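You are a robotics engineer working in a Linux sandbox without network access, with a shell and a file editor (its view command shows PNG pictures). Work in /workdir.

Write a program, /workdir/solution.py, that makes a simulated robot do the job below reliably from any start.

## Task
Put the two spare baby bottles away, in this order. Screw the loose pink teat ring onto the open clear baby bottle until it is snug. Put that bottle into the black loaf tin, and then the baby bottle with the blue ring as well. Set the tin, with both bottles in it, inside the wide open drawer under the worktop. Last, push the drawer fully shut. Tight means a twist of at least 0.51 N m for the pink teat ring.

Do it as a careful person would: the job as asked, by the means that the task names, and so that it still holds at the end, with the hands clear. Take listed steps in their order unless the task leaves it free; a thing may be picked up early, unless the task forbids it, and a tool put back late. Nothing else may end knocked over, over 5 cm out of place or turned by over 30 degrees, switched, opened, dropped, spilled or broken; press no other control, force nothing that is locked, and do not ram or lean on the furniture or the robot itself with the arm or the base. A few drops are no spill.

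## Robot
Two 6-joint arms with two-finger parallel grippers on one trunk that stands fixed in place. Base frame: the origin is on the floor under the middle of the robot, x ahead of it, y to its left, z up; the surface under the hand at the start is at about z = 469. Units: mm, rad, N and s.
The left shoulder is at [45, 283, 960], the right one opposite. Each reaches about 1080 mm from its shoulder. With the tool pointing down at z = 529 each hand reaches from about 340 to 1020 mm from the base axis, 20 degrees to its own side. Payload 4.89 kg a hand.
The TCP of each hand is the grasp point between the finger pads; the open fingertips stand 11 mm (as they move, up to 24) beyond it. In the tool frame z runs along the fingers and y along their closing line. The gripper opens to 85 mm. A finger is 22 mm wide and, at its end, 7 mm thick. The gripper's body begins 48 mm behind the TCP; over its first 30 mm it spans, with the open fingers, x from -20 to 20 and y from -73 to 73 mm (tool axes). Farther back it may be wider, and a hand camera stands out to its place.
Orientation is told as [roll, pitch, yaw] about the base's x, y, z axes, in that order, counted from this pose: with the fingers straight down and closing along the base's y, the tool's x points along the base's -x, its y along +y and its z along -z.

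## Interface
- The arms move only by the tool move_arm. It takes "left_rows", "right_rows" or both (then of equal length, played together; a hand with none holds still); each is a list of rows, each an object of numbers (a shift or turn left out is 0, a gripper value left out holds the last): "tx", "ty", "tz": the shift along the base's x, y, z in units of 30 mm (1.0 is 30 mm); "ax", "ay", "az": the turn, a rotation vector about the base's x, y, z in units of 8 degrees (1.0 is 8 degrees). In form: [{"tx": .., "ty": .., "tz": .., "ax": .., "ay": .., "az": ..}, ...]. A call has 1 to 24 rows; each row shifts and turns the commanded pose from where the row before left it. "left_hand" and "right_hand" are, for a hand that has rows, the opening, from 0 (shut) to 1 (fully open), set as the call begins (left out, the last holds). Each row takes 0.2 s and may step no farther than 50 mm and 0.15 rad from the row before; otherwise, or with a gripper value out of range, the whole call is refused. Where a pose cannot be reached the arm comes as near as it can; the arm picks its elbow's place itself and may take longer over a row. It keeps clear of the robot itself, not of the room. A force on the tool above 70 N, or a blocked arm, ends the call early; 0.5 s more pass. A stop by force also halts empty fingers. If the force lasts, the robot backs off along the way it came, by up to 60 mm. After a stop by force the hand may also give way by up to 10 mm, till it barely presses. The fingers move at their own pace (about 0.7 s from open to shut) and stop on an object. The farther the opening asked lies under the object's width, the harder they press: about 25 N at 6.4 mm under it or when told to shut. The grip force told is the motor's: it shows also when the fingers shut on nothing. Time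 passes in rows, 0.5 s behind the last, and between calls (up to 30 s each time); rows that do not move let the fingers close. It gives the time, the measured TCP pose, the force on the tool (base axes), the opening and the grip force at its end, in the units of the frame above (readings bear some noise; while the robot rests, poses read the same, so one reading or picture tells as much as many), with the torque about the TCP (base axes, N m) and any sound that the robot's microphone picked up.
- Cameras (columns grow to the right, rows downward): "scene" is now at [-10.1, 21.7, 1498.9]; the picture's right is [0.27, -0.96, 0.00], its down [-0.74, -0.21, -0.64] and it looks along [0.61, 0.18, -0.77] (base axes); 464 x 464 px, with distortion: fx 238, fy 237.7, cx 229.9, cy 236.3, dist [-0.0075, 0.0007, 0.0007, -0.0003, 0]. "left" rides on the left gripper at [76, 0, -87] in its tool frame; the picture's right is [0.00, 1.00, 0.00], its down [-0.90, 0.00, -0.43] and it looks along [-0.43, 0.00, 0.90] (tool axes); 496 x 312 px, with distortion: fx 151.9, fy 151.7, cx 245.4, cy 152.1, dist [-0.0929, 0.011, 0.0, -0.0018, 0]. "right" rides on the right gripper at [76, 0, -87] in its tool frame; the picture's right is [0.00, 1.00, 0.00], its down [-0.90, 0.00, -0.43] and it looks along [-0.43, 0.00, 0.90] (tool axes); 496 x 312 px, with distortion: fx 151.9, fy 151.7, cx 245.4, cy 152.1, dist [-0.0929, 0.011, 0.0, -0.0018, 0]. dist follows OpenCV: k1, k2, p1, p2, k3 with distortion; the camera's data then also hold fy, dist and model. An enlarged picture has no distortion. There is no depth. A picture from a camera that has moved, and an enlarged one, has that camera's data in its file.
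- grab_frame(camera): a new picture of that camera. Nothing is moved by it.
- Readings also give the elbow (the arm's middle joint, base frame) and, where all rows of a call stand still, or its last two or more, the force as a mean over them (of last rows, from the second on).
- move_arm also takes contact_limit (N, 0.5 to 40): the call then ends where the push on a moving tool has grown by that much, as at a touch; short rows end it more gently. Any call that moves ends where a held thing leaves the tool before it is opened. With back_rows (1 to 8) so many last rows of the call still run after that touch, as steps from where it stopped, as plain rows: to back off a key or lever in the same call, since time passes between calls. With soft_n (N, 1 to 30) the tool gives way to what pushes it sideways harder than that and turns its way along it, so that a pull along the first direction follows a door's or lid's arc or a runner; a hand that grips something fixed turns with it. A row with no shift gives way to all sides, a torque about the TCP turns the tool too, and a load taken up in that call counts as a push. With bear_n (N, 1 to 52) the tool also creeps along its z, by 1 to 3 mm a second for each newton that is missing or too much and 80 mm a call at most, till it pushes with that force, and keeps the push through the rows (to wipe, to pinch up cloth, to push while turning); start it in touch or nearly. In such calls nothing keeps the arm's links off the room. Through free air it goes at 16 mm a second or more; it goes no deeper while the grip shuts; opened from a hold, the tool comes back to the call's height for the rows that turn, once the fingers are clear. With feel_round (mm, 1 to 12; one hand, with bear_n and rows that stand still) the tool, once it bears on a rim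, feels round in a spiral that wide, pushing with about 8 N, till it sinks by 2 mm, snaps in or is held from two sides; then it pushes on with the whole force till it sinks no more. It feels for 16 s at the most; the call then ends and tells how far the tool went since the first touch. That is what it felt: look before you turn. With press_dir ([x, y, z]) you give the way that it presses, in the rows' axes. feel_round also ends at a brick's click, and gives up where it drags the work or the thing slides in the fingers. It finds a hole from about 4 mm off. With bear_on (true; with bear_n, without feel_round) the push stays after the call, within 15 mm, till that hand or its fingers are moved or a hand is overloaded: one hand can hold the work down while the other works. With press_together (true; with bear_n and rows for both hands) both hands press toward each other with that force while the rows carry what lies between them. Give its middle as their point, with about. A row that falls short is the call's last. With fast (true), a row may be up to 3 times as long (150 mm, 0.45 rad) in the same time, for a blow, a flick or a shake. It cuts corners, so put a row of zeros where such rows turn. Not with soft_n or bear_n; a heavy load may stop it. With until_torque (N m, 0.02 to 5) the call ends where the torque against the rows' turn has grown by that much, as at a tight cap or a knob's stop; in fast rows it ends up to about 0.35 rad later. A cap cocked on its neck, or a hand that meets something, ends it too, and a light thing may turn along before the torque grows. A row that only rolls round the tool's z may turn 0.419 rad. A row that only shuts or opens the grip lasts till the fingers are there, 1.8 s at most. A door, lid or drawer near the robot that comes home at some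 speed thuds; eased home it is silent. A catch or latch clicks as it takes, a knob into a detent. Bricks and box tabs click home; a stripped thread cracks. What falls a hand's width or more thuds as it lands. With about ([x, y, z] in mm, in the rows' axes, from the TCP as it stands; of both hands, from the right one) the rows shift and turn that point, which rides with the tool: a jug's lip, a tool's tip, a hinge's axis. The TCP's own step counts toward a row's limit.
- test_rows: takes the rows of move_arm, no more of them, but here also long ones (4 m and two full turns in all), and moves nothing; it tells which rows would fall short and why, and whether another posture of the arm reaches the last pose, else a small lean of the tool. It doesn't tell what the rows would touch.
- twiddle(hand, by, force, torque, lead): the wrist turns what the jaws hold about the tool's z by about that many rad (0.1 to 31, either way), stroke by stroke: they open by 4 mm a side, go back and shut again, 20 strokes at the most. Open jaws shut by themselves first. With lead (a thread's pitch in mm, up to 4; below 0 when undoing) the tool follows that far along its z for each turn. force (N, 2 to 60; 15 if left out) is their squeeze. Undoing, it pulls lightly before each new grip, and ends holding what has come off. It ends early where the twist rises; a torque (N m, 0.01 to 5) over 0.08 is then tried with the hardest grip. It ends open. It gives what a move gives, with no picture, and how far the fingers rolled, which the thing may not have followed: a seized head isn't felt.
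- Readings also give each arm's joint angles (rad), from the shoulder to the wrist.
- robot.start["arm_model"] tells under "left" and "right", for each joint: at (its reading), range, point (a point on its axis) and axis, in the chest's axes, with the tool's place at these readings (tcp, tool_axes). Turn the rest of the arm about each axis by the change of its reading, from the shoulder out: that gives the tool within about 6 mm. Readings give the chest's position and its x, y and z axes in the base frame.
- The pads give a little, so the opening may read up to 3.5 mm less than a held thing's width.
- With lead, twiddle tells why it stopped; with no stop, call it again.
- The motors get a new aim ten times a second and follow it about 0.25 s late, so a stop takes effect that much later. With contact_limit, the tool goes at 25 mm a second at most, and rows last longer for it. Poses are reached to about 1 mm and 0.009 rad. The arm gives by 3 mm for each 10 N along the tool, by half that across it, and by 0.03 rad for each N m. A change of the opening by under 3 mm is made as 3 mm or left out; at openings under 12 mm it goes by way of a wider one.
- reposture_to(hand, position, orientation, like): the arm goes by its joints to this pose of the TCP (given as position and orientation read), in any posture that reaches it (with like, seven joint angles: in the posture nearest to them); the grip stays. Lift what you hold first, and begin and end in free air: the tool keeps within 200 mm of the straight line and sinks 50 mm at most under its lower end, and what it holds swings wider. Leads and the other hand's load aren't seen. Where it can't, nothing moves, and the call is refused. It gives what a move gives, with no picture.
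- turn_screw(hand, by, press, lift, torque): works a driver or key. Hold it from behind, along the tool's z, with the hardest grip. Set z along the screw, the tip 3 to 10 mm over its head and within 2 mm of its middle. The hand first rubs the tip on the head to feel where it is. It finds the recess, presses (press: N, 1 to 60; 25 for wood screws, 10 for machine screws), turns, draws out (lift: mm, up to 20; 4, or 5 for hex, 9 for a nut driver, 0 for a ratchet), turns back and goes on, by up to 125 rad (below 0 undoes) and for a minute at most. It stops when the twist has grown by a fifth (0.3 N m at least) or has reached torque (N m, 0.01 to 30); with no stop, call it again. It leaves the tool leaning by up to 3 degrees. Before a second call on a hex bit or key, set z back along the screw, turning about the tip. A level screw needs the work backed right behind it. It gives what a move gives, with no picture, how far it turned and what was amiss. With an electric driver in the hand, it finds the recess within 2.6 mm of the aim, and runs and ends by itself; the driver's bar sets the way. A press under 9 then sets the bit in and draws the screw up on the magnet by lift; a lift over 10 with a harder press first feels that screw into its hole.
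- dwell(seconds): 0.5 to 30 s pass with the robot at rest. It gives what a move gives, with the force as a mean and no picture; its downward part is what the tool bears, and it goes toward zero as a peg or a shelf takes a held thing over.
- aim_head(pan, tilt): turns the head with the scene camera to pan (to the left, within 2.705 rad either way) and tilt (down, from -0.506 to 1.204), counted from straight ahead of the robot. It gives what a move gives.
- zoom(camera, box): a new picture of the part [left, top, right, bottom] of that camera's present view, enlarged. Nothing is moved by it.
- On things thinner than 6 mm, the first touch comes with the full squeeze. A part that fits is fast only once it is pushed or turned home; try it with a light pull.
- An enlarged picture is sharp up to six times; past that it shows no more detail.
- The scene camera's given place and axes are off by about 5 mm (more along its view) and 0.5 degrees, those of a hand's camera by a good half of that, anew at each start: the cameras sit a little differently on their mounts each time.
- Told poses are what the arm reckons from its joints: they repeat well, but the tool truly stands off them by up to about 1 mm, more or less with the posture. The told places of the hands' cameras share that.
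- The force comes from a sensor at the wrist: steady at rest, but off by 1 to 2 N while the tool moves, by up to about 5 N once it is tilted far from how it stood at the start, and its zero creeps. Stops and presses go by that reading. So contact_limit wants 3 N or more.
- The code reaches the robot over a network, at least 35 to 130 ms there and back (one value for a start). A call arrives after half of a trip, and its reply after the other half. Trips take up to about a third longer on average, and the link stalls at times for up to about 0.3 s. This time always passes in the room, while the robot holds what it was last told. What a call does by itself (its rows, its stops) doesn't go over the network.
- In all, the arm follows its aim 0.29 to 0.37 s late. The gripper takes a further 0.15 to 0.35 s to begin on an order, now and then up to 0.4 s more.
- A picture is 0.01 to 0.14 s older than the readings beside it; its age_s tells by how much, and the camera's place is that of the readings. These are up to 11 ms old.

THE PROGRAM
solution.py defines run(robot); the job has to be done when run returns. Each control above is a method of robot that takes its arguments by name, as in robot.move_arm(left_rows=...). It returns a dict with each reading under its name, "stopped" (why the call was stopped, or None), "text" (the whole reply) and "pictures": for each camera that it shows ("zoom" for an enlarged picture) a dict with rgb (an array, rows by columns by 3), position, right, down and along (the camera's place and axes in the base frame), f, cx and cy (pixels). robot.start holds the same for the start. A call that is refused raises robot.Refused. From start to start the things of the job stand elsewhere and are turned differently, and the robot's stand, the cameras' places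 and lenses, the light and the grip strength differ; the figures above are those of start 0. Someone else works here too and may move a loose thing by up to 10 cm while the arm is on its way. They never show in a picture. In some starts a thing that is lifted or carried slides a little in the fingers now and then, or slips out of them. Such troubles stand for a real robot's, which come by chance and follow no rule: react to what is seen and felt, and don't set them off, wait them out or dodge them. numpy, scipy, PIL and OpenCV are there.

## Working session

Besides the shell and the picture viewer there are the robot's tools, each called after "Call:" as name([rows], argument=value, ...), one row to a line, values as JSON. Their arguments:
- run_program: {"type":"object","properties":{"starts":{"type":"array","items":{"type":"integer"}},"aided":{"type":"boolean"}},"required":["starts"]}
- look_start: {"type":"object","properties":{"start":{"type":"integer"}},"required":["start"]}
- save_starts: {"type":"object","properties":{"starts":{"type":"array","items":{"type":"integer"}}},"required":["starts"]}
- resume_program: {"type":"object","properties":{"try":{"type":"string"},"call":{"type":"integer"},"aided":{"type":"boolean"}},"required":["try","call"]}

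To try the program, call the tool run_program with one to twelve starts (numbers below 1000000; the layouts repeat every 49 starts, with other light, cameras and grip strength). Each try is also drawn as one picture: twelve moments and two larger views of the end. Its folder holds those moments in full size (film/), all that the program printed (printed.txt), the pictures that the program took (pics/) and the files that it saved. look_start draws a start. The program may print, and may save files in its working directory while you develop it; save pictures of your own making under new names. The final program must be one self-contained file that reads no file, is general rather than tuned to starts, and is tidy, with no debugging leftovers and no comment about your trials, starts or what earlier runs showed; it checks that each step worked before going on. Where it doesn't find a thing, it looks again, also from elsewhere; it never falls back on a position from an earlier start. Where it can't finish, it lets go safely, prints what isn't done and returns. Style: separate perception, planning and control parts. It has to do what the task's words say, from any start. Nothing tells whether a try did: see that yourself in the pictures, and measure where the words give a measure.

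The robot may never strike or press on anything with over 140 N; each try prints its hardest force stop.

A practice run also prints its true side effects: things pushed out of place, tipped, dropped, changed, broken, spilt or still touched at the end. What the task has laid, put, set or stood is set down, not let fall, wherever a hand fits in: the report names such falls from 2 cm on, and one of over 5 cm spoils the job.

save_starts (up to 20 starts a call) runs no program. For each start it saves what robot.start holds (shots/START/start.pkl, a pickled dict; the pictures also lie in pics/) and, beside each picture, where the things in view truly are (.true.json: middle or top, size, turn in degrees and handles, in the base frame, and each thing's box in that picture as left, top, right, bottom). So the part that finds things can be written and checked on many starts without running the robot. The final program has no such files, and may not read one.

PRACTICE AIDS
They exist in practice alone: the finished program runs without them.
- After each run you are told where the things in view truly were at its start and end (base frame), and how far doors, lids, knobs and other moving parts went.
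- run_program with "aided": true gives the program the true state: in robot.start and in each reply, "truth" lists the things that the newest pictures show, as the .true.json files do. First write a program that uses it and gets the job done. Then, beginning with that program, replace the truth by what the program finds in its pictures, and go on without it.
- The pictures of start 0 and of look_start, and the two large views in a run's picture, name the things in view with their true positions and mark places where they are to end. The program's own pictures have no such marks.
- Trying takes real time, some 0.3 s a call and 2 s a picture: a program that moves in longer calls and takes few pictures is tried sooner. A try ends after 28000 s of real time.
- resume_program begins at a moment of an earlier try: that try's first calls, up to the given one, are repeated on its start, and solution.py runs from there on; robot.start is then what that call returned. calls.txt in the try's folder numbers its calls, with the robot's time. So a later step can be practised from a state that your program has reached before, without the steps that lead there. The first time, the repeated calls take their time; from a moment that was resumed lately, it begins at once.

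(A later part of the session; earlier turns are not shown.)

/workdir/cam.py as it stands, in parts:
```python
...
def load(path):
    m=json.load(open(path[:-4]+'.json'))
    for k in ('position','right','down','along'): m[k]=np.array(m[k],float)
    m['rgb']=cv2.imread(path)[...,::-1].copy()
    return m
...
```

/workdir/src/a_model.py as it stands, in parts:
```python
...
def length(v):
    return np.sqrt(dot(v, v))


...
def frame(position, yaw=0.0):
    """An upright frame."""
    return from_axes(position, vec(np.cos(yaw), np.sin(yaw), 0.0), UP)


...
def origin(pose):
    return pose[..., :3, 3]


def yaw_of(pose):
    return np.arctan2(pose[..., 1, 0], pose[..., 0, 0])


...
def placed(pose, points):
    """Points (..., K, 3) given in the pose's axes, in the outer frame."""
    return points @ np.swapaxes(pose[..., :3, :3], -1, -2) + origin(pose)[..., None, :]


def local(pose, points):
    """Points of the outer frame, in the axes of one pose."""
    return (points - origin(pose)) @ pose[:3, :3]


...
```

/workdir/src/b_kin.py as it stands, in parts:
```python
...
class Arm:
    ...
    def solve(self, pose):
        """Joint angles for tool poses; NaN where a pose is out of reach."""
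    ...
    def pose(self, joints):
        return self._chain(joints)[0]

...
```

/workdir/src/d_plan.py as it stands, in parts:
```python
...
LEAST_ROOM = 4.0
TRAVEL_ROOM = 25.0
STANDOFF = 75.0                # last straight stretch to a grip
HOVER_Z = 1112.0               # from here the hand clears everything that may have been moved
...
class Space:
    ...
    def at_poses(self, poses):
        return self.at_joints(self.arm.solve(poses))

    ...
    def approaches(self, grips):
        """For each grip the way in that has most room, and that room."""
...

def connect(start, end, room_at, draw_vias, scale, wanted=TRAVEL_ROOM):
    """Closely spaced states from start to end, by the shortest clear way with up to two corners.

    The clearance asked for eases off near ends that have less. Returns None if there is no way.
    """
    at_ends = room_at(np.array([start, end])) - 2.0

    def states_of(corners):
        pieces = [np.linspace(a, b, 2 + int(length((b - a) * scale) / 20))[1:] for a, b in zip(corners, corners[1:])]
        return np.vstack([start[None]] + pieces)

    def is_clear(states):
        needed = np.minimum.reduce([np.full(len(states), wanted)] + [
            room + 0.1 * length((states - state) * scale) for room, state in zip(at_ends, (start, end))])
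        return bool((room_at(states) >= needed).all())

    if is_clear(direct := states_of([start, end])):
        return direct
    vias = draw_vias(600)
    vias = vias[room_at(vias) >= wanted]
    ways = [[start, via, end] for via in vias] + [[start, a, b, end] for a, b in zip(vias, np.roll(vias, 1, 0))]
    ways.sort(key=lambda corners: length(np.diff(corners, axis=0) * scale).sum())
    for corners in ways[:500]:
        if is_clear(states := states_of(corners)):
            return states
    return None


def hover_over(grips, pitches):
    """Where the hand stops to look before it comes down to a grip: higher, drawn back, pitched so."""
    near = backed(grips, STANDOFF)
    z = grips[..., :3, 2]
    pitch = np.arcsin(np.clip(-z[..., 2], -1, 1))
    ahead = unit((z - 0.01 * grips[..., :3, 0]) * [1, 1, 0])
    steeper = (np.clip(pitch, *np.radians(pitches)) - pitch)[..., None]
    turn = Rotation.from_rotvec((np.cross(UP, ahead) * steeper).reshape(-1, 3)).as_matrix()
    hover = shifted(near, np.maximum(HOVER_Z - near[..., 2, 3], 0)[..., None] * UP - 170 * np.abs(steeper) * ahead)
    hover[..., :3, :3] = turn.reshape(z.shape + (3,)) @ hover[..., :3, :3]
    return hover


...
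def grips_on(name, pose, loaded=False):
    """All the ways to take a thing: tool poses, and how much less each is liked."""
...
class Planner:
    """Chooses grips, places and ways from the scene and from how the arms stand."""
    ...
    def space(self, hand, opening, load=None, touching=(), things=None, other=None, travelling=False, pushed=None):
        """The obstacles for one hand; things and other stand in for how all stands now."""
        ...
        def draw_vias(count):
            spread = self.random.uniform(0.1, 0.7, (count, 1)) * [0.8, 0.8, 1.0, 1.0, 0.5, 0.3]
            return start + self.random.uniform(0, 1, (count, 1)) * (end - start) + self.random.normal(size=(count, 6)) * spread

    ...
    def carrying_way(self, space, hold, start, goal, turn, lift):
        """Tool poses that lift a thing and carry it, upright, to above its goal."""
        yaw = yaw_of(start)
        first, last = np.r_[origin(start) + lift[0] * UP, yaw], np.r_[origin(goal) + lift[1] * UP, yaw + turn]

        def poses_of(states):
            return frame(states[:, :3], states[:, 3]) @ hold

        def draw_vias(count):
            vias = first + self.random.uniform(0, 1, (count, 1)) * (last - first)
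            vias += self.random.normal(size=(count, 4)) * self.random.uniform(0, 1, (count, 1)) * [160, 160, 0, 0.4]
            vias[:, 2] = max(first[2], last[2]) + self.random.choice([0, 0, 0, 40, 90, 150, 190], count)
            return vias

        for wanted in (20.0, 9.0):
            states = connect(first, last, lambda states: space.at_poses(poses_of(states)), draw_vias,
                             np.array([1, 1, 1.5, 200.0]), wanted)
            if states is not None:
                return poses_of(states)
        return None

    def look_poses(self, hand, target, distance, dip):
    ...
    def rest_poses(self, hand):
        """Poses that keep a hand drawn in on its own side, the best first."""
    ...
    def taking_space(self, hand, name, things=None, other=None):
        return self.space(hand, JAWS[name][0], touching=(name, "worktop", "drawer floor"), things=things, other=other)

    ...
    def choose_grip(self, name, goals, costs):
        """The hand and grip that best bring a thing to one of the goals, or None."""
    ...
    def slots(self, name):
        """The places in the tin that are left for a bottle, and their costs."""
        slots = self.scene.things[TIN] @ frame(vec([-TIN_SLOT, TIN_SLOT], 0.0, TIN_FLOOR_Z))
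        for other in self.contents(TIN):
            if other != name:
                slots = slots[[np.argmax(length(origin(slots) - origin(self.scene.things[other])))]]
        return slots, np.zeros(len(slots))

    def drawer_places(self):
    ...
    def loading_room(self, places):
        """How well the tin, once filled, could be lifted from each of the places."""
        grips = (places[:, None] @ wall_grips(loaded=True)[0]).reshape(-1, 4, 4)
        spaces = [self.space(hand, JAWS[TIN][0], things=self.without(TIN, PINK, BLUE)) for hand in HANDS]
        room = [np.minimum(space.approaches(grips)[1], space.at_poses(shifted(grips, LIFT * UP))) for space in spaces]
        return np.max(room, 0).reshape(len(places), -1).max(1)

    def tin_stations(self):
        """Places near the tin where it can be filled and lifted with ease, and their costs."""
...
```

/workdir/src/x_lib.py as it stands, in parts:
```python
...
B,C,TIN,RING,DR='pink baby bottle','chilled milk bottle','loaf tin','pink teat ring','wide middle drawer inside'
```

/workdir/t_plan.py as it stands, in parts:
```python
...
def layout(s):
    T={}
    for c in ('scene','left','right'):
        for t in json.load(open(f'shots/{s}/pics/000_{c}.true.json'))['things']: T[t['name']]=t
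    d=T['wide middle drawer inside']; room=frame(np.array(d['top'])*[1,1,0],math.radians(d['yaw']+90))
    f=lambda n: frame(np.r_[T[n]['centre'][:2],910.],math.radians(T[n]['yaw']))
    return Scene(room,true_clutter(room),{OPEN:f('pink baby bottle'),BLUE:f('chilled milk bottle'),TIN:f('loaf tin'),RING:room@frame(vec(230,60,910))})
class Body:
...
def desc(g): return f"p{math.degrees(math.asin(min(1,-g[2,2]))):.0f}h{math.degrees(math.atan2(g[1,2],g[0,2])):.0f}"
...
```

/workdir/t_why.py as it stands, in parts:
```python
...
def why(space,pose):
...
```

```bash
cd /workdir && cat > t_d.py <<'EOF'
from t_why import *
def setup(s):
    st=pickle.load(open(f'shots/{s}/start.pkl','rb')); sc=layout(s); b=Body(st); P=Planner(sc,b)
    for h in HANDS: b.q[h]=b.arms[h].solve(P.rest_poses(h)[0])
    print(s,origin(sc.room),{k:np.round(local(sc.room,origin(v))[:2]) for k,v in sc.things.items()}, {h:np.round(local(sc.room,b.arms[h].base)) for h in HANDS},np.degrees(yaw_of(sc.things[TIN])-yaw_of(sc.room)))
    return sc,b,P
if __name__=='__main__':
    sc,b,P=setup(36)
    sc.things[PINK]=sc.room@frame(vec(231,-200,910)); del sc.things[OPEN],sc.things[RING]
    print('loading',P.loading_room(sc.things[TIN][None]))
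    g,c=P.tin_stations(); print(len(g),[(np.round(local(sc.room,origin(x))[:2]),round(math.degrees(yaw_of(x)-yaw_of(sc.room)))) for x in g[:5]])
    G,pen=grips_on(TIN,sc.things[TIN])
    for h in HANDS:
        sp=P.taking_space(h,TIN)
        W,r=sp.approaches(G); k=np.argsort(-r)[:4]
        for i in k:
            print(h,desc(G[i]),'room %.0f'%r[i],[why(sp,p) for p in W[i][[0,2,3,5]]])
    sc,b,P=setup(17)
    h,g=P.choose_grip(OPEN,frame(placed(sc.room,vec([255],199,910))),np.zeros(1))
    W,r=P.taking_space(h,OPEN).approaches(g[None]); print(r,W[0,:,2,3],why(P.space(h,85,travelling=True),W[0,0]),why(P.space(h,85,travelling=True),b.arms[h].pose(b.q[h])))
EOF
python3 t_d.py | cut -c1-300
```

```text
36 [502.  49.   0.] {'open bottle': array([ 402., -127.]), 'blue bottle': array([ 391., -235.]), 'loaf tin': array([ 564., -243.]), 'pink ring': array([230.,  60.])} {'left': array([-50., 575., 960.]), 'right': array([-644.,  -19.,  960.])} 83.99999999999999
loading [-999.]
5 [(array([ 256., -440.]), 84), (array([ 256., -400.]), 99), (array([ 286., -400.]), 54), (array([ 256., -400.]), 84), (array([256.,  40.]), 99)]
left p68h-51 room -46 ['clutter:-46#11 wall cupboards:11#22', 'clutter:-46#10 wall cupboards:2#22', 'clutter:-46#10 lee:17#-1', 'clutter:-46#12 lee:25#-1']
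left p68h-51 room -46 ['clutter:-46#11 wall cupboards:11#22', 'clutter:-46#10 wall cupboards:2#22', 'clutter:-46#10 lee:17#-1', 'clutter:-46#12 lee:25#-1']
left p61h-7 room -46 ['clutter:-46#14 wall cupboards:-31#22', 'clutter:-46#14 wall cupboards:19#22', 'clutter:-46#14 wall cupboards:44#22', 'clutter:-46#14 loaf tin:51#28']
left p61h-7 room -46 ['clutter:-46#14 wall cupboards:-31#22', 'clutter:-46#14 wall cupboards:19#22', 'clutter:-46#14 wall cupboards:44#22', 'clutter:-46#14 loaf tin:54#26']
right p68h-51 room -999 ['unreach -999', 'unreach -999', 'unreach -999', 'unreach -999']
right p68h-51 room -999 ['unreach -999', 'unreach -999', 'unreach -999', 'unreach -999']
right p61h-7 room -999 ['unreach -999', 'unreach -999', 'unreach -999', 'unreach -999']
right p61h-7 room -999 ['unreach -999', 'unreach -999', 'unreach -999', 'unreach -999']
17 [ 474. -290.    0.] {'open bottle': array([623., -94.]), 'blue bottle': array([ 238., -283.]), 'loaf tin': array([ 588., -230.]), 'pink ring': array([230.,  60.])} {'left': array([-795.,  209.,  960.]), 'right': array([-201., -385.,  960.])} 178.0
[16.12733627] [1112.         1092.45043853 1072.90087706 1053.35131559 1022.63311393
  991.91491227] wall cupboards:16#22 clutter:44#32 stand:100#0 self:118#-1
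```

```bash
cd /workdir && python3 -c "
import pickle,numpy as np
st=pickle.load(open('shots/36/start.pkl','rb'))
for h in ('left','right'): print(h,np.round(st['arm_model'][h]['range'],2).tolist())
import json
seen=set()
for s in (36,0,5):
  for c in ('scene','left','right'):
    for t in json.load(open(f'shots/{s}/pics/000_{c}.true.json'))['things']:
        if 'stand' in t['name'] or 'inside' in t['name']:
            if (s,t['name']) not in seen: print(s,{k:v for k,v in t.items() if k!='box'}); seen.add((s,t['name']))
"
python3 - <<'EOF'
import cv2,numpy as np
a=cv2.imread('/workdir/shots/36/pics/000_scene.png')[60:200,90:290]
b=cv2.imread('/workdir/shots/5/pics/000_scene.png')
c=cv2.imread('/workdir/shots/36/pics/000_left.png')[130:312,200:400]
import sys; sys.path.insert(0,'/workdir')
A=cv2.resize(a,None,fx=3.3,fy=3.3,interpolation=cv2.INTER_CUBIC); C=cv2.resize(c,None,fx=2.54,fy=2.54,interpolation=cv2.INTER_CUBIC)
H=464; pad=lambda x: np.vstack([x[:H],np.zeros((max(0,H-x.shape[0]),x.shape[1],3),np.uint8)])
cv2.imwrite('/workdir/view/s36.png',np.hstack([pad(A),pad(C),pad(b)]))
EOF
```

```text
left [[-2.97, 2.97], [-1.66, 1.95], [0.0, 0.0], [0.03, 2.86], [-1.15, 4.76], [-2.97, 2.97], [-3.05, 3.05]]
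right [[-2.97, 2.97], [-1.66, 1.95], [0.0, 0.0], [0.03, 2.86], [-1.15, 4.76], [-2.97, 2.97], [-3.05, 3.05]]
36 {'name': 'wide middle drawer inside', 'top': [502.0, 49.0, 469.0], 'size': [910.0, 448.0], 'yaw': -45.0}
36 {'name': 'wire fruit stand', 'centre': [739.0, 477.0, 1106.0], 'size': [268.0, 211.0, 394.0], 'yaw': -45.0, 'tilt': 0, 'foot_top_z': [909.0, 1303.0]}
0 {'name': 'wide middle drawer inside', 'top': [590.0, 180.0, 469.0], 'size': [910.0, 448.0], 'yaw': -90.0}
5 {'name': 'wide middle drawer inside', 'top': [544.0, -7.0, 469.0], 'size': [910.0, 448.0], 'yaw': -135.0}
```

View /workdir/view/s36.png

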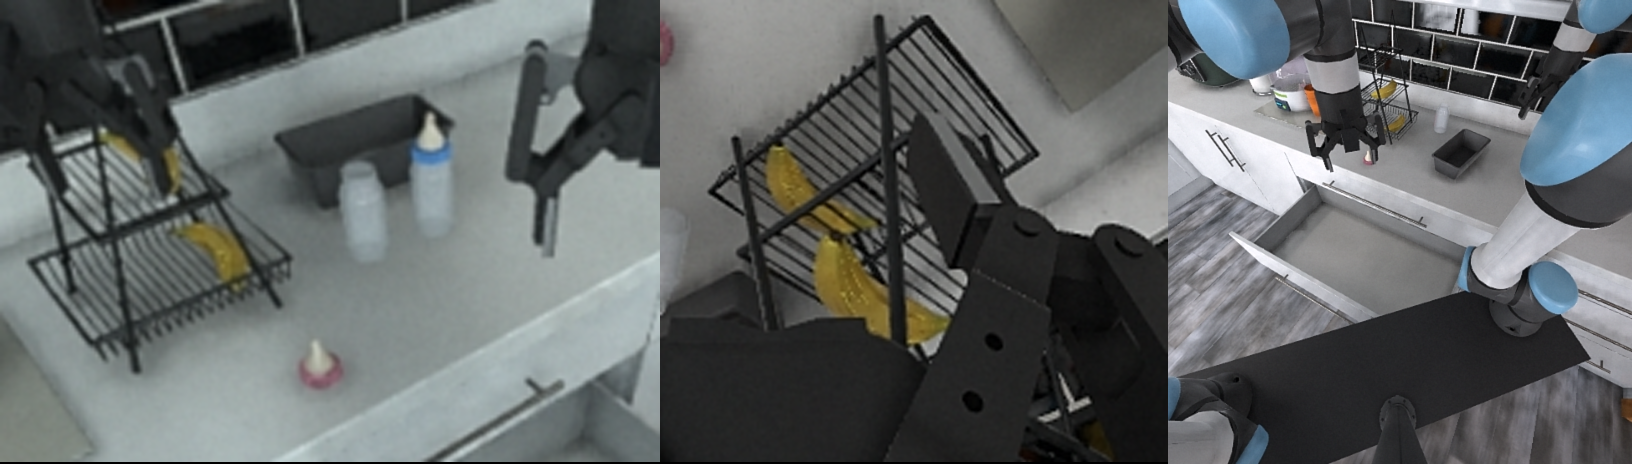

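```bash
cd /workdir && cat src/x_lib.py && cat src/e3.py src/e6.py && ls runs && sed -n 1,12p runs/008_start7/calls.txt | cut -c1-400
```

```text
import math, time, pickle
import numpy as np, cv2
from scipy.spatial.transform import Rotation as Rot
VERB=False
EX,EY,EZ=np.eye(3)
R0=np.diag([-1.,1.,-1.])
def rv(v): return Rot.from_rotvec(v).as_matrix()
def lg(R): return Rot.from_matrix(R).as_rotvec()
def rz(a): return rv([0,0,a])
def tool(az,pitch,flip=False):
    """az: heading of fingers, pitch below horizontal (rad)."""
    R=rz(az)@rv([0,-(math.pi/2-pitch),0])@R0
    return R@rz(math.pi) if flip else R
class X:
    def __init__(s,robot):
        s.r=robot; s.last=robot.start; s.cmd={}; s.T={}
        s.note(robot.start)
        for h in ('left','right'): s.sync(h)
    def note(s,r):
        for t in r.get('truth',[]): s.T[t['name']]=t
        if 'left_position' in r: s.last=r
        return r
    def pose(s,h):
        return np.array(s.last[h+'_position'],float), Rot.from_euler('xyz',s.last[h+'_orientation']).as_matrix()@R0
    def sync(s,h): s.cmd[h]=s.pose(h)
    def rows(s,h,p,R,step,rstep,n=None):
        p0,Ra=s.cmd[h]; d=np.array(p,float)-p0; w=lg(R@Ra.T)
        n=n or max(1,math.ceil(np.linalg.norm(d)/step),math.ceil(np.linalg.norm(w)/rstep))
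        return n,d/n,w/n
    def go(s,h,p=None,R=None,step=40,rstep=0.12,grip=None,still=0,**kw):
        p=s.cmd[h][0] if p is None else np.array(p,float); R=s.cmd[h][1] if R is None else R
        n,d,w=s.rows(h,p,R,step,rstep)
        row=dict(tx=d[0]/30,ty=d[1]/30,tz=d[2]/30,ax=w[0]/math.radians(8),ay=w[1]/math.radians(8),az=w[2]/math.radians(8))
        rows=[{k:float(v) for k,v in row.items()}]*n+[{'tx':0.0}]*still
        while rows:
            a={h+'_rows':rows[:24]}; rows=rows[24:]
            if grip is not None: a[h+'_hand']=grip
            r=s.note(s.r.move_arm(**a,**kw))
            if r['stopped']:
                VERB and print('STOP',h,r['stopped'][:90]); s.sync(h); return r
        s.cmd[h]=(p,R)
        if 'bear_n' in kw or 'soft_n' in kw: s.sync(h)
        return r
    def grip(s,h,g,**kw):
        return s.note(s.r.move_arm(**{h+'_rows':[{'tx':0.0}],h+'_hand':g},**kw))
    def rest(s,t=0.5): return s.note(s.r.dwell(seconds=t))
    def show(s,tag,h):
        r=s.last
        known=('clock','left_','right_','chest','head pan','left joints','right joints')
        extra=[l for l in r['text'].split('\n') if not l.startswith(known)]
        print(tag,'t',r['clock'],h,r[h+'_position'],r[h+'_orientation'],'F',r[h+'_wrist_force'],'M',r[h+'_moment'],'op',r[h+'_opening'],r[h+'_finger_force'],'q',r[h+'_joint angles'],extra)
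    def pic(s,c):
        return s.note(s.r.grab_frame(camera=c))['pictures'][c]
    def cam(s,c):
        if c=='scene': return s.scene
        p,R=s.pose(c); m=s.r.start['pictures'][c]
        return dict(position=p+R@[76.5,0,-87],right=R@[0,1,0],down=R@[-.902,0,-.4316],along=R@[-.4316,0,.902],f=m['f'],cx=m['cx'],cy=m['cy'],rgb=m['rgb'])
    def head(s,pan,tilt):
        s.note(s.r.aim_head(pan=pan,tilt=tilt)); s.scene=s.pic('scene')
    def zoom(s,c,P,half):
        m=s.cam(c); d=np.array(P,float)-m['position']; z=d@m['along']
        u=m['cx']+m['f']*(d@m['right'])/z; v=m['cy']+m['f']*(d@m['down'])/z
        H,W=m['rgb'].shape[:2]; hv=min(max(m['f']*half/z,H/12),H/2.4); hu=hv*W/H
        u=np.clip(u,hu,W-hu); v=np.clip(v,hv,H-hv)
        return s.note(s.r.zoom(camera=c,box=[int(u-hu),int(v-hv),int(u+hu),int(v+hv)]))['pictures']['zoom']
    def tr(s,n):
        t=s.T[n]; return np.array(t.get('centre',t.get('top')),float)
B,C,TIN,RING,DR='pink baby bottle','chilled milk bottle','loaf tin','pink teat ring','wide middle drawer inside'
def run(robot):
    x=X(robot); D=math.radians
    x.rest(); x.sync('left'); x.sync('right')
    p,R=x.cmd['left']; R=tool(0,D(90))
    # unwind first (reverse turn) to have travel
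    tot=0
    x.go('left',p,rz(2.6)@R,rstep=0.14); r=x.rest(); x.show('back','left'); R=x.cmd['left'][1]
    x.go('left',p+[0,0,-5],step=1,contact_limit=4); x.rest(); x.sync('left'); x.show('down','left');p=x.cmd['left'][0]
    for k in range(60):
        st=0.3 if abs(x.last['left_moment'][2])<0.12 else 0.04
        if x.last['left_joint angles'][6]<-2.6:
            x.grip('left',0.75); R=rz(2.5)@R; x.go('left',p,R,rstep=0.14); x.grip('left',0.0); print('regrip')
        R=rz(-st)@R; p=p-[0,0,st*3/6.283]; tot+=st
        x.go('left',p,R,rstep=0.14); r=x.rest(1.0); 
        print(round(tot,2),r['left_position'],r['left_orientation'],r['left_wrist_force'],r['left_moment'],r['right_moment'],r['left_opening'],[l for l in r['text'].split('\n') if 'sound' in l or 'hear' in l])
        if k%4==0 or abs(r['left_moment'][2])>0.3:
            x.pic('left'); print('   ',x.T[RING]['centre'],x.T[RING]['yaw'],x.T[RING]['tilt'],x.T[B]['yaw'])
def wall_pose(c,yaw,side,tau,depth=8,flip=False,beta=0,along=0):
    e=np.array([math.cos(yaw),math.sin(yaw),0]); n=side*np.array([-e[1],e[0],0])
    z=-n*math.sin(tau)-EZ*math.cos(tau); y=n*math.cos(tau)-EZ*math.sin(tau)
    if flip: y=-y
    R=np.stack([np.cross(y,z),y,z],1)
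    return np.array([c[0],c[1],979])+along*e+61.7*n+depth*z,R
def run(robot):
    x=X(robot); D=math.radians
    x.go('left',[450,500,1200]); x.head(-0.1,0.6)
    for tau in (0,10,16,21,27):
        x.pic('scene'); t=x.T[TIN]; c=t['centre']; print('tau',tau,c,t['yaw'],t['tilt'])
        p,R=wall_pose(c,D(t['yaw']),1,D(tau),flip=True)
        x.go('right',p-70*R[:,2],R,grip=0.4); x.go('right',p,step=15); x.rest(); x.show('at','right')
        x.grip('right',0.0); x.rest(); x.show('grip','right'); x.pic('scene'); print('   ',x.T[TIN])
        x.go('right',p+[0,0,40],step=8); x.rest(2); x.show('up','right'); x.zoom('scene',c,170); x.pic('right'); print('   ',x.T[TIN])
        x.go('right',p,step=5); x.grip('right',0.4); x.go('right',p-70*R[:,2])
004_start0
005_start0
006_start0
007_start0
008_start7
009_start7
010_start7
011_start7
012_start0
1 1.3 s aim_head
2 1.4 s grab_frame
3 4.2 s move_arm
4 6.3 s move_arm
5 10.6 s move_arm
6 11.7 s dwell
7 13.4 s move_arm
8 16.9 s move_arm
9 18.0 s dwell
10 19.8 s move_arm
11 22.8 s move_arm
12 23.9 s dwell
```

```bash
cd /workdir && python3 - <<'EOF'
s=open('src/d_plan.py').read()
a=s.index("def connect("); b=s.index("def hover_over")
s=s[:a]+'''def connect(start, end, room_at, draw_vias, scale):
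    """Closely spaced states from start to end, by the shortest clear way with up to two corners.

    The clearance asked for eases off near ends that have less. Returns None if there is no way.
    """
    at_ends = room_at(np.array([start, end])) - 2.0

    def states_of(corners):
        pieces = [np.linspace(a, b, 2 + int(length((b - a) * scale) / 20))[1:] for a, b in zip(corners, corners[1:])]
        return np.vstack([start[None]] + pieces)

    def is_clear(states, wanted):
        needed = np.minimum.reduce([np.full(len(states), wanted)] + [
            room + 0.1 * length((states - state) * scale) for room, state in zip(at_ends, (start, end))])
        return bool((room_at(states) >= needed).all())

    for wanted in TRAVEL_ROOMS:
        if is_clear(direct := states_of([start, end]), wanted):
            return direct
        vias = draw_vias(700)
        vias = vias[room_at(vias) >= wanted]
        ways = [[start, via, end] for via in vias] + [[start, a, b, end] for a, b in zip(vias, np.roll(vias, 1, 0))]
        ways.sort(key=lambda corners: length(np.diff(corners, axis=0) * scale).sum())
        for corners in ways[:400]:
            if is_clear(states := states_of(corners), wanted):
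                return states
    return None


'''+s[b:]
s=s.replace("TRAVEL_ROOM = 25.0\n","TRAVEL_ROOMS = (24.0, 12.0, 6.0)\n")
s=s.replace("""        for wanted in (20.0, 9.0):
            states = connect(first, last, lambda states: space.at_poses(poses_of(states)), draw_vias,
                             np.array([1, 1, 1.5, 200.0]), wanted)
            if states is not None:
                return poses_of(states)
        return None
""","""        states = connect(first, last, lambda states: space.at_poses(poses_of(states)), draw_vias, np.array([1, 1, 1.5, 200.0]))
        return None if states is None else poses_of(states)
""")
s=s.replace("""                slots = slots[[np.argmax(length(origin(slots) - origin(self.scene.things[other])))]]
        return slots, np.zeros(len(slots))
""","""                return slots[[np.argmax(length(origin(slots) - origin(self.scene.things[other])))]], np.zeros(1)
        # The first bottle leaves the nearer place to the arm that will bring the second.
        second = origin(self.scene.things.get(BLUE, self.scene.things[TIN]))
        far = length(origin(slots) - min((arm.base for arm in self.arms.values()), key=lambda base: length(base - second)))
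        return slots, 0.15 * (far.max() - far)
""")
open('src/d_plan.py','w').write(s)
EOF
(python3 t_plan.py 0 17 35 46 > /tmp/p0.txt 2>&1 &) ; timeout 560 python3 t_plan.py 0 48 22 21 19 > /tmp/p1.txt 2>&1; sleep 5; cat /tmp/p0.txt /tmp/p1.txt | sort -n | cut -c1-330
```

```text
17 22s open:rp55h-40 r16/27>(255,199)n39z168 scr:r(255,199)h-50 r35/35 loaf:rp68h-47 r35/25>(436,-239)n12z5 pink:rp45h-10 r35/27>(478,-285)n30z100 blue:rp60h-50 r35/27>(393,-194)n14z100 loaf:rp68h-2 r26/28>(-55,59)n33z18 push:rp36h-75v60+420
19 25s open:lp35h-30 r35/27>(231,-75)n11z18 scr:l(231,-74)h30 r35/35 loaf:rp61h26 r35/24>(406,-240)n7z5 pink:rp30h30 r35/27>(445,-287)n20z100 blue:rp45h0 r35/27>(366,-192)n19z100 loaf:rp68h40 r26/32>(-55,0)n30z18 push:rp90h0v0+296 push:lp36h0v0+124
21 15s open:lp35h10 r4/27>(211,-50)n13z18 scr:l(211,-50)h30 r35/35 loaf:rp68h22 r35/22>(376,-280)n10z5 pink:rp45h30 r35/27>(433,-304)n21z100 blue:rp60h0 r35/27>(318,-255)n14z100 loaf:rp68h67 r26/33>(-55,0)n28z18 push:rp90h0v0+296 push:rp36h0v0+124
22 12s open:rp35h30 r35/27>(231,-200)n10z18 scr:l(230,-200)h30 r35/35 loaf:lp47h36 r12/10>(316,-319)n29z155 pink:lp45h-10 r35/26>(363,-280)n14z100 blue:rp30h10 r35/27>(268,-359)n14z100 loaf:lp68h-5 r26/34>(-55,-59)n24z18 push:rp36h75v-180+420
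35 27s open:lp35h10 r35/27>(256,-75)n19z58 scr:l(256,-75)h40 r35/35 loaf:rp68h44 r35/26>(436,-240)n4z5 pink:lp30h-10 r35/27>(467,-186)n16z100 blue:rp60h-10 r35/25>(404,-293)n24z100 loaf:lp68h-31 r26/31>(-55,-60)n30z18 push:rp90h150v-60+272 push:rp36h0v0+148
46 15s open:lp45h-10 r14/27>(231,-50)n13z18 scr:l(231,-49)h20 r35/35 loaf:rp68h-2 r35/25>(346,-200)n7z5 pink:lp30h-10 r35/26>(400,-170)n15z100 blue:rp30h10 r35/27>(291,-229)n16z100 loaf:lp68h-62 r26/34>(-55,0)n24z18 push:rp90h0v0+296 push:rp36h0v0+124
48 10s scr:l(184,-79)h40 r35/35 pink:lp45h-20 r35/27>(426,-113)n16z100 blue:rp60h0 r35/27>(333,-196)n16z100 loaf:lp68h-48 r26/33>(-55,0)n27z18 push:rp90h150v0+272 push:rp36h0v0+148
```

```bash
cd /workdir && ls runs/012_start0 runs/012_start0/pics | head -40; python3 - <<'EOF'
import cv2,glob,json
for f in sorted(glob.glob('runs/00[4-8]*/pics/*zoom*.png'))[:60:6]:
    j=json.load(open(f.replace('.png','.json'))); print(f,cv2.imread(f).shape,{k:v for k,v in j.items() if k in('f','cx','cy','fy','box','age_s')})
import pickle
st=pickle.load(open('shots/0/start.pkl','rb')); print(st.keys()); print({k:(v if k!='rgb' else v.shape) for k,v in st['pictures']['left'].items()})
EOF
cat cam.py; cat runs/008_start7/printed.txt | cut -c1-260 | tail -25
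```

```text
runs/012_start0:
calls.txt
film
film.png
pics
printed.txt
solution.py

runs/012_start0/pics:
000_left.json
000_left.png
000_right.json
000_right.png
000_scene.json
000_scene.png
003_scene.json
003_scene.png
004_scene.json
004_scene.png
012_scene.json
012_scene.png
015_zoom.json
015_zoom.png
016_right.json
016_right.png
021_scene.json
021_scene.png
028_scene.json
028_scene.png
031_zoom.json
031_zoom.png
032_right.json
032_right.png
037_scene.json
037_scene.png
044_scene.json
044_scene.png
047_zoom.json
047_zoom.png
048_right.json
runs/005_start0/pics/004_zoom.png (464, 464, 3) {'f': 1411.2, 'cx': 296.6, 'cy': 543.1, 'age_s': 0.046}
runs/006_start0/pics/006_zoom.png (464, 464, 3) {'f': 980.8, 'cx': 289.3, 'cy': 502.3, 'age_s': 0.037}
runs/007_start0/pics/023_zoom.png (312, 496, 3) {'f': 196.6, 'cx': 247.1, 'cy': 54.7, 'age_s': 0.023}
runs/007_start0/pics/052_zoom.png (312, 496, 3) {'f': 277.9, 'cx': 246.8, 'cy': 236.0, 'age_s': 0.029}
runs/008_start7/pics/053_zoom.png (464, 464, 3) {'f': 1304.2, 'cx': 252.4, 'cy': 309.4, 'age_s': 0.035}
dict_keys(['stopped', 'text', 'clock', 'left_position', 'left_orientation', 'left_wrist_force', 'left_moment', 'left_opening', 'left_finger_force', 'left_joint angles', 'left_elbow', 'right_position', 'right_orientation', 'right_wrist_force', 'right_moment', 'right_opening', 'right_finger_force', 'right_joint angles', 'right_elbow', 'chest position', 'chest axes', 'head pan, tilt', 'pictures', 'arm_model'])
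{'position': array([ 431.2,  236.5, 1311.5]), 'right': array([-3.e-04,  1.e+00,  3.e-04]), 'down': array([9.021e-01, 1.000e-04, 4.315e-01]), 'along': array([ 4.315e-01,  4.000e-04, -9.021e-01]), 'f': 151.9, 'cx': 245.4, 'cy': 152.1, 'fy': 151.7, 'dist': array([-0.0929,  0.011 ,  0.    , -0.0018,  0.    ]), 'model': 'radial', 'age_s': 0.04, 'rgb': (312, 496, 3)}
import json,numpy as np,cv2
def load(path):
    m=json.load(open(path[:-4]+'.json'))
    for k in ('position','right','down','along'): m[k]=np.array(m[k],float)
    m['rgb']=cv2.imread(path)[...,::-1].copy()
    return m
def proj(m,P):
    d=np.asarray(P,float)-m['position']; z=d@m['along']; z=np.where(z>1,z,np.nan)
    x=d@m['right']/z; y=d@m['down']/z
    if m.get('dist') is not None:
        k1,k2,p1,p2,k3=m['dist']; r2=x*x+y*y; a=1+k1*r2+k2*r2*r2
        x,y=x*a+2*p1*x*y+p2*(r2+2*x*x),y*a+p1*(r2+2*y*y)+2*p2*x*y
    return np.stack([m['cx']+m['f']*x,m['cy']+m.get('fy',m['f'])*y],-1)
def samp(m,P,img=None):
    uv=np.nan_to_num(proj(m,P),nan=-9).astype(np.float32)
    return cv2.remap(m['rgb'] if img is None else img,uv[...,0],uv[...,1],cv2.INTER_LINEAR)
def ray(m,u,v):
    if m.get('dist') is not None:
        K=np.array([[m['f'],0,m['cx']],[0,m.get('fy',m['f']),m['cy']],[0,0,1]])
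        x,y=cv2.undistortPoints(np.array([[[u,v]]],float),K,np.array(m['dist'],float))[0,0]
    else: x,y=(u-m['cx'])/m['f'],(v-m['cy'])/m['f']
    return m['along']+x*m['right']+y*m['down']
def grid(im,x0,y0,sx,sy,step,col=(255,255,0)):
    H,W=im.shape[:2]
    for k in range(-100,100):
        c=int(round((k*step-x0)/sx)); r=int(round((k*step-y0)/sy))
        if 0<=c<W: im[::4,c]=col; cv2.putText(im,str(k*step),(c+2,12),0,0.4,col,1)
        if 0<=r<H: im[r,::4]=col; cv2.putText(im,str(k*step),(2,r-2),0,0.4,col,1)
    return im
STOP left stopped in row 10 (left hand): the force on the tool changed by as much as was asked; the commanded pose now lies on the row's line, as far along as the tool got
touch t 28.2 left [800.4, 400.1, 933.9] [0.0, 0.0, 0.0] F [-0.5, 0.5, 1.7] M [-0.05, -0.04, 0.01] op 25.2 0.1 q [-0.155, 0.648, 0.0, 1.243, 1.89, 1.571, -0.155] ["stopped in row 10 (left hand): the force on the tool changed by as much as was asked; the command
touch rest t 29.3 left [800.4, 400.1, 933.9] [0.0, 0.0, 0.0] F [-0.6, 0.4, 1.3] M [-0.05, -0.08, 0.01] op 25.2 0.0 q [-0.155, 0.648, 0.0, 1.243, 1.89, 1.571, -0.155] []
pre t 31.1 left [799.4, 399.9, 945.0] [0.0, 0.0, 0.0] F [-0.5, 0.5, -0.4] M [-0.07, -0.07, -0.01] op 0.0 31.1 q [-0.155, 0.637, 0.0, 1.232, 1.869, 1.571, -0.155] []
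STOP left stopped in row 10 (left hand): the force on the tool changed by as much as was asked; the commanded pose now lies on the row's line, as far along as the tool got
touch t 33.8 left [799.7, 400.0, 933.8] [0.0, 0.0, 0.0] F [-0.2, 0.1, 1.5] M [-0.02, -0.01, 0.01] op 0.0 31.1 q [-0.155, 0.646, 0.0, 1.246, 1.892, 1.571, -0.155] ["stopped in row 10 (left hand): the force on the tool changed by as much as was asked; the comman
touch rest t 34.9 left [799.7, 400.0, 933.8] [0.0, 0.0, 0.0] F [0.1, 0.0, 0.9] M [0.0, 0.01, 0.01] op 0.0 30.6 q [-0.155, 0.644, 0.0, 1.248, 1.892, 1.571, -0.155] []
at ring t 43.7 left [820.7, 290.2, 932.6] [-0.001, 0.0, 0.0] F [-0.3, 0.6, 0.8] M [-0.09, -0.03, 0.01] op 72.5 0.0 q [-0.005, 0.724, 0.0, 1.114, 1.838, 1.569, -0.007] []
ring gripped t 45.9 left [820.3, 290.1, 932.8] [0.0, 0.0, 0.0] F [-0.1, 0.3, 0.8] M [-0.04, -0.01, 0.0] op 52.1 42.7 q [-0.005, 0.724, 0.0, 1.115, 1.838, 1.571, -0.007] []
ring gripped t 47.0 left [820.3, 290.1, 932.8] [0.0, 0.0, 0.0] F [0.0, -0.1, 0.6] M [0.0, -0.01, 0.0] op 52.1 42.7 q [-0.005, 0.724, 0.0, 1.115, 1.838, 1.571, -0.007] []
ring up t 50.1 left [820.2, 290.0, 1075.5] [-0.001, 0.0, 0.0] F [-0.4, -0.1, -0.4] M [0.01, -0.06, -0.01] op 52.1 42.6 q [-0.005, 0.682, 0.0, 0.817, 1.499, 1.569, -0.007] []
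{'name': 'pink teat ring', 'centre': [820.0, 290.0, 1078.0], 'size': [52.0, 51.0, 51.0], 'yaw': -90.0, 'tilt': 0, 'foot_top_z': [1053.0, 1104.0]}
at bottle t 58.9 right [808.8, 194.7, 969.7] [-0.003, -1.047, 0.611] F [-1.8, 0.0, -1.3] M [0.03, -0.23, -0.13] op 85.1 0.0 q [0.532, 0.988, 0.0, 1.087, 3.121, 1.506, -0.04] []
held t 62.2 right [808.8, 194.6, 969.9] [-0.003, -1.047, 0.612] F [-1.9, 0.1, -1.4] M [0.02, -0.24, -0.15] op 57.7 42.6 q [0.532, 0.988, 0.0, 1.087, 3.121, 1.506, -0.04] []
{'name': 'pink baby bottle', 'centre': [810.0, 196.0, 966.0], 'size': [60.0, 60.0, 112.0], 'yaw': 176.0, 'tilt': 0, 'foot_top_z': [910.0, 1022.0]}
over t 65.1 left [809.7, 196.1, 1060.2] [-0.001, 0.0, 0.0] F [0.3, 0.1, 0.5] M [-0.01, 0.05, 0.0] op 52.1 42.7 q [0.119, 0.717, 0.0, 0.796, 1.515, 1.569, 0.117] []
{'name': 'pink teat ring', 'centre': [809.0, 196.0, 1063.0], 'size': [52.0, 51.0, 51.0], 'yaw': -90.0, 'tilt': 0, 'foot_top_z': [1037.0, 1089.0]} {'name': 'pink baby bottle', 'centre': [810.0, 197.0, 966.0], 'size': [60.0, 60.0, 112.0], 'yaw': 176.0, 'tilt': 0
STOP left stopped in row 19 (left hand): the force on the tool changed by as much as was asked; the commanded pose now lies on the row's line, as far along as the tool got
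seat t 69.9 left [810.0, 196.2, 1037.0] [0.0, 0.0, 0.0] F [0.5, -0.2, 1.5] M [0.0, -0.04, 0.01] op 52.1 43.3 q [0.119, 0.717, 0.0, 0.857, 1.574, 1.571, 0.117] ["stopped in row 19 (left hand): the force on the tool changed by as much as was asked; the commanded
seat t 71.0 left [810.0, 196.2, 1037.0] [0.0, 0.0, 0.0] F [0.4, -0.6, 1.0] M [0.03, -0.06, 0.0] op 52.1 42.9 q [0.117, 0.717, 0.0, 0.857, 1.574, 1.571, 0.117] []
seat t 71.0 right [808.6, 195.0, 969.8] [-0.009, -1.047, 0.616] F [-2.3, 0.5, -1.2] M [-0.02, -0.23, -0.09] op 57.7 42.9 q [0.532, 0.988, 0.0, 1.087, 3.121, 1.508, -0.042] []
{'name': 'pink teat ring', 'centre': [810.0, 197.0, 1040.0], 'size': [52.0, 51.0, 51.0], 'yaw': -90.0, 'tilt': 0, 'foot_top_z': [1014.0, 1065.0]} {'name': 'pink baby bottle', 'centre': [810.0, 197.0, 966.0], 'size': [60.0, 60.0, 112.0], 'yaw': 176.0, 'tilt': 0
tw t 131.6 left [810.6, 196.1, 1034.4] [-0.017, 0.005, -0.51] F [2.0, 0.6, -0.1] M [-0.03, 0.04, 0.05] op 84.8 0.0 q [0.113, 0.724, 0.0, 0.846, 1.56, 1.557, -0.394] ['fingers rolled: 4.485', 'strokes: 4', 'stopped: the twist at the wrist rose to the torque ask
tw t 131.6 right [808.4, 194.8, 969.9] [-0.007, -1.051, 0.614] F [-3.2, 0.4, -1.4] M [0.01, -0.32, -0.23] op 57.1 41.3 q [0.534, 0.988, 0.0, 1.089, 3.128, 1.508, -0.04] ['fingers rolled: 4.485', 'strokes: 4', 'stopped: the twist at the wrist rose to the torque
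{'name': 'pink teat ring', 'centre': [810.0, 196.0, 1037.0], 'size': [52.0, 51.0, 51.0], 'yaw': 7.0, 'tilt': 0, 'foot_top_z': [1011.0, 1063.0]} {'name': 'pink baby bottle', 'centre': [809.0, 196.0, 966.0], 'size': [60.0, 60.0, 112.0], 'yaw': 177.0, 'tilt': 0, 
```

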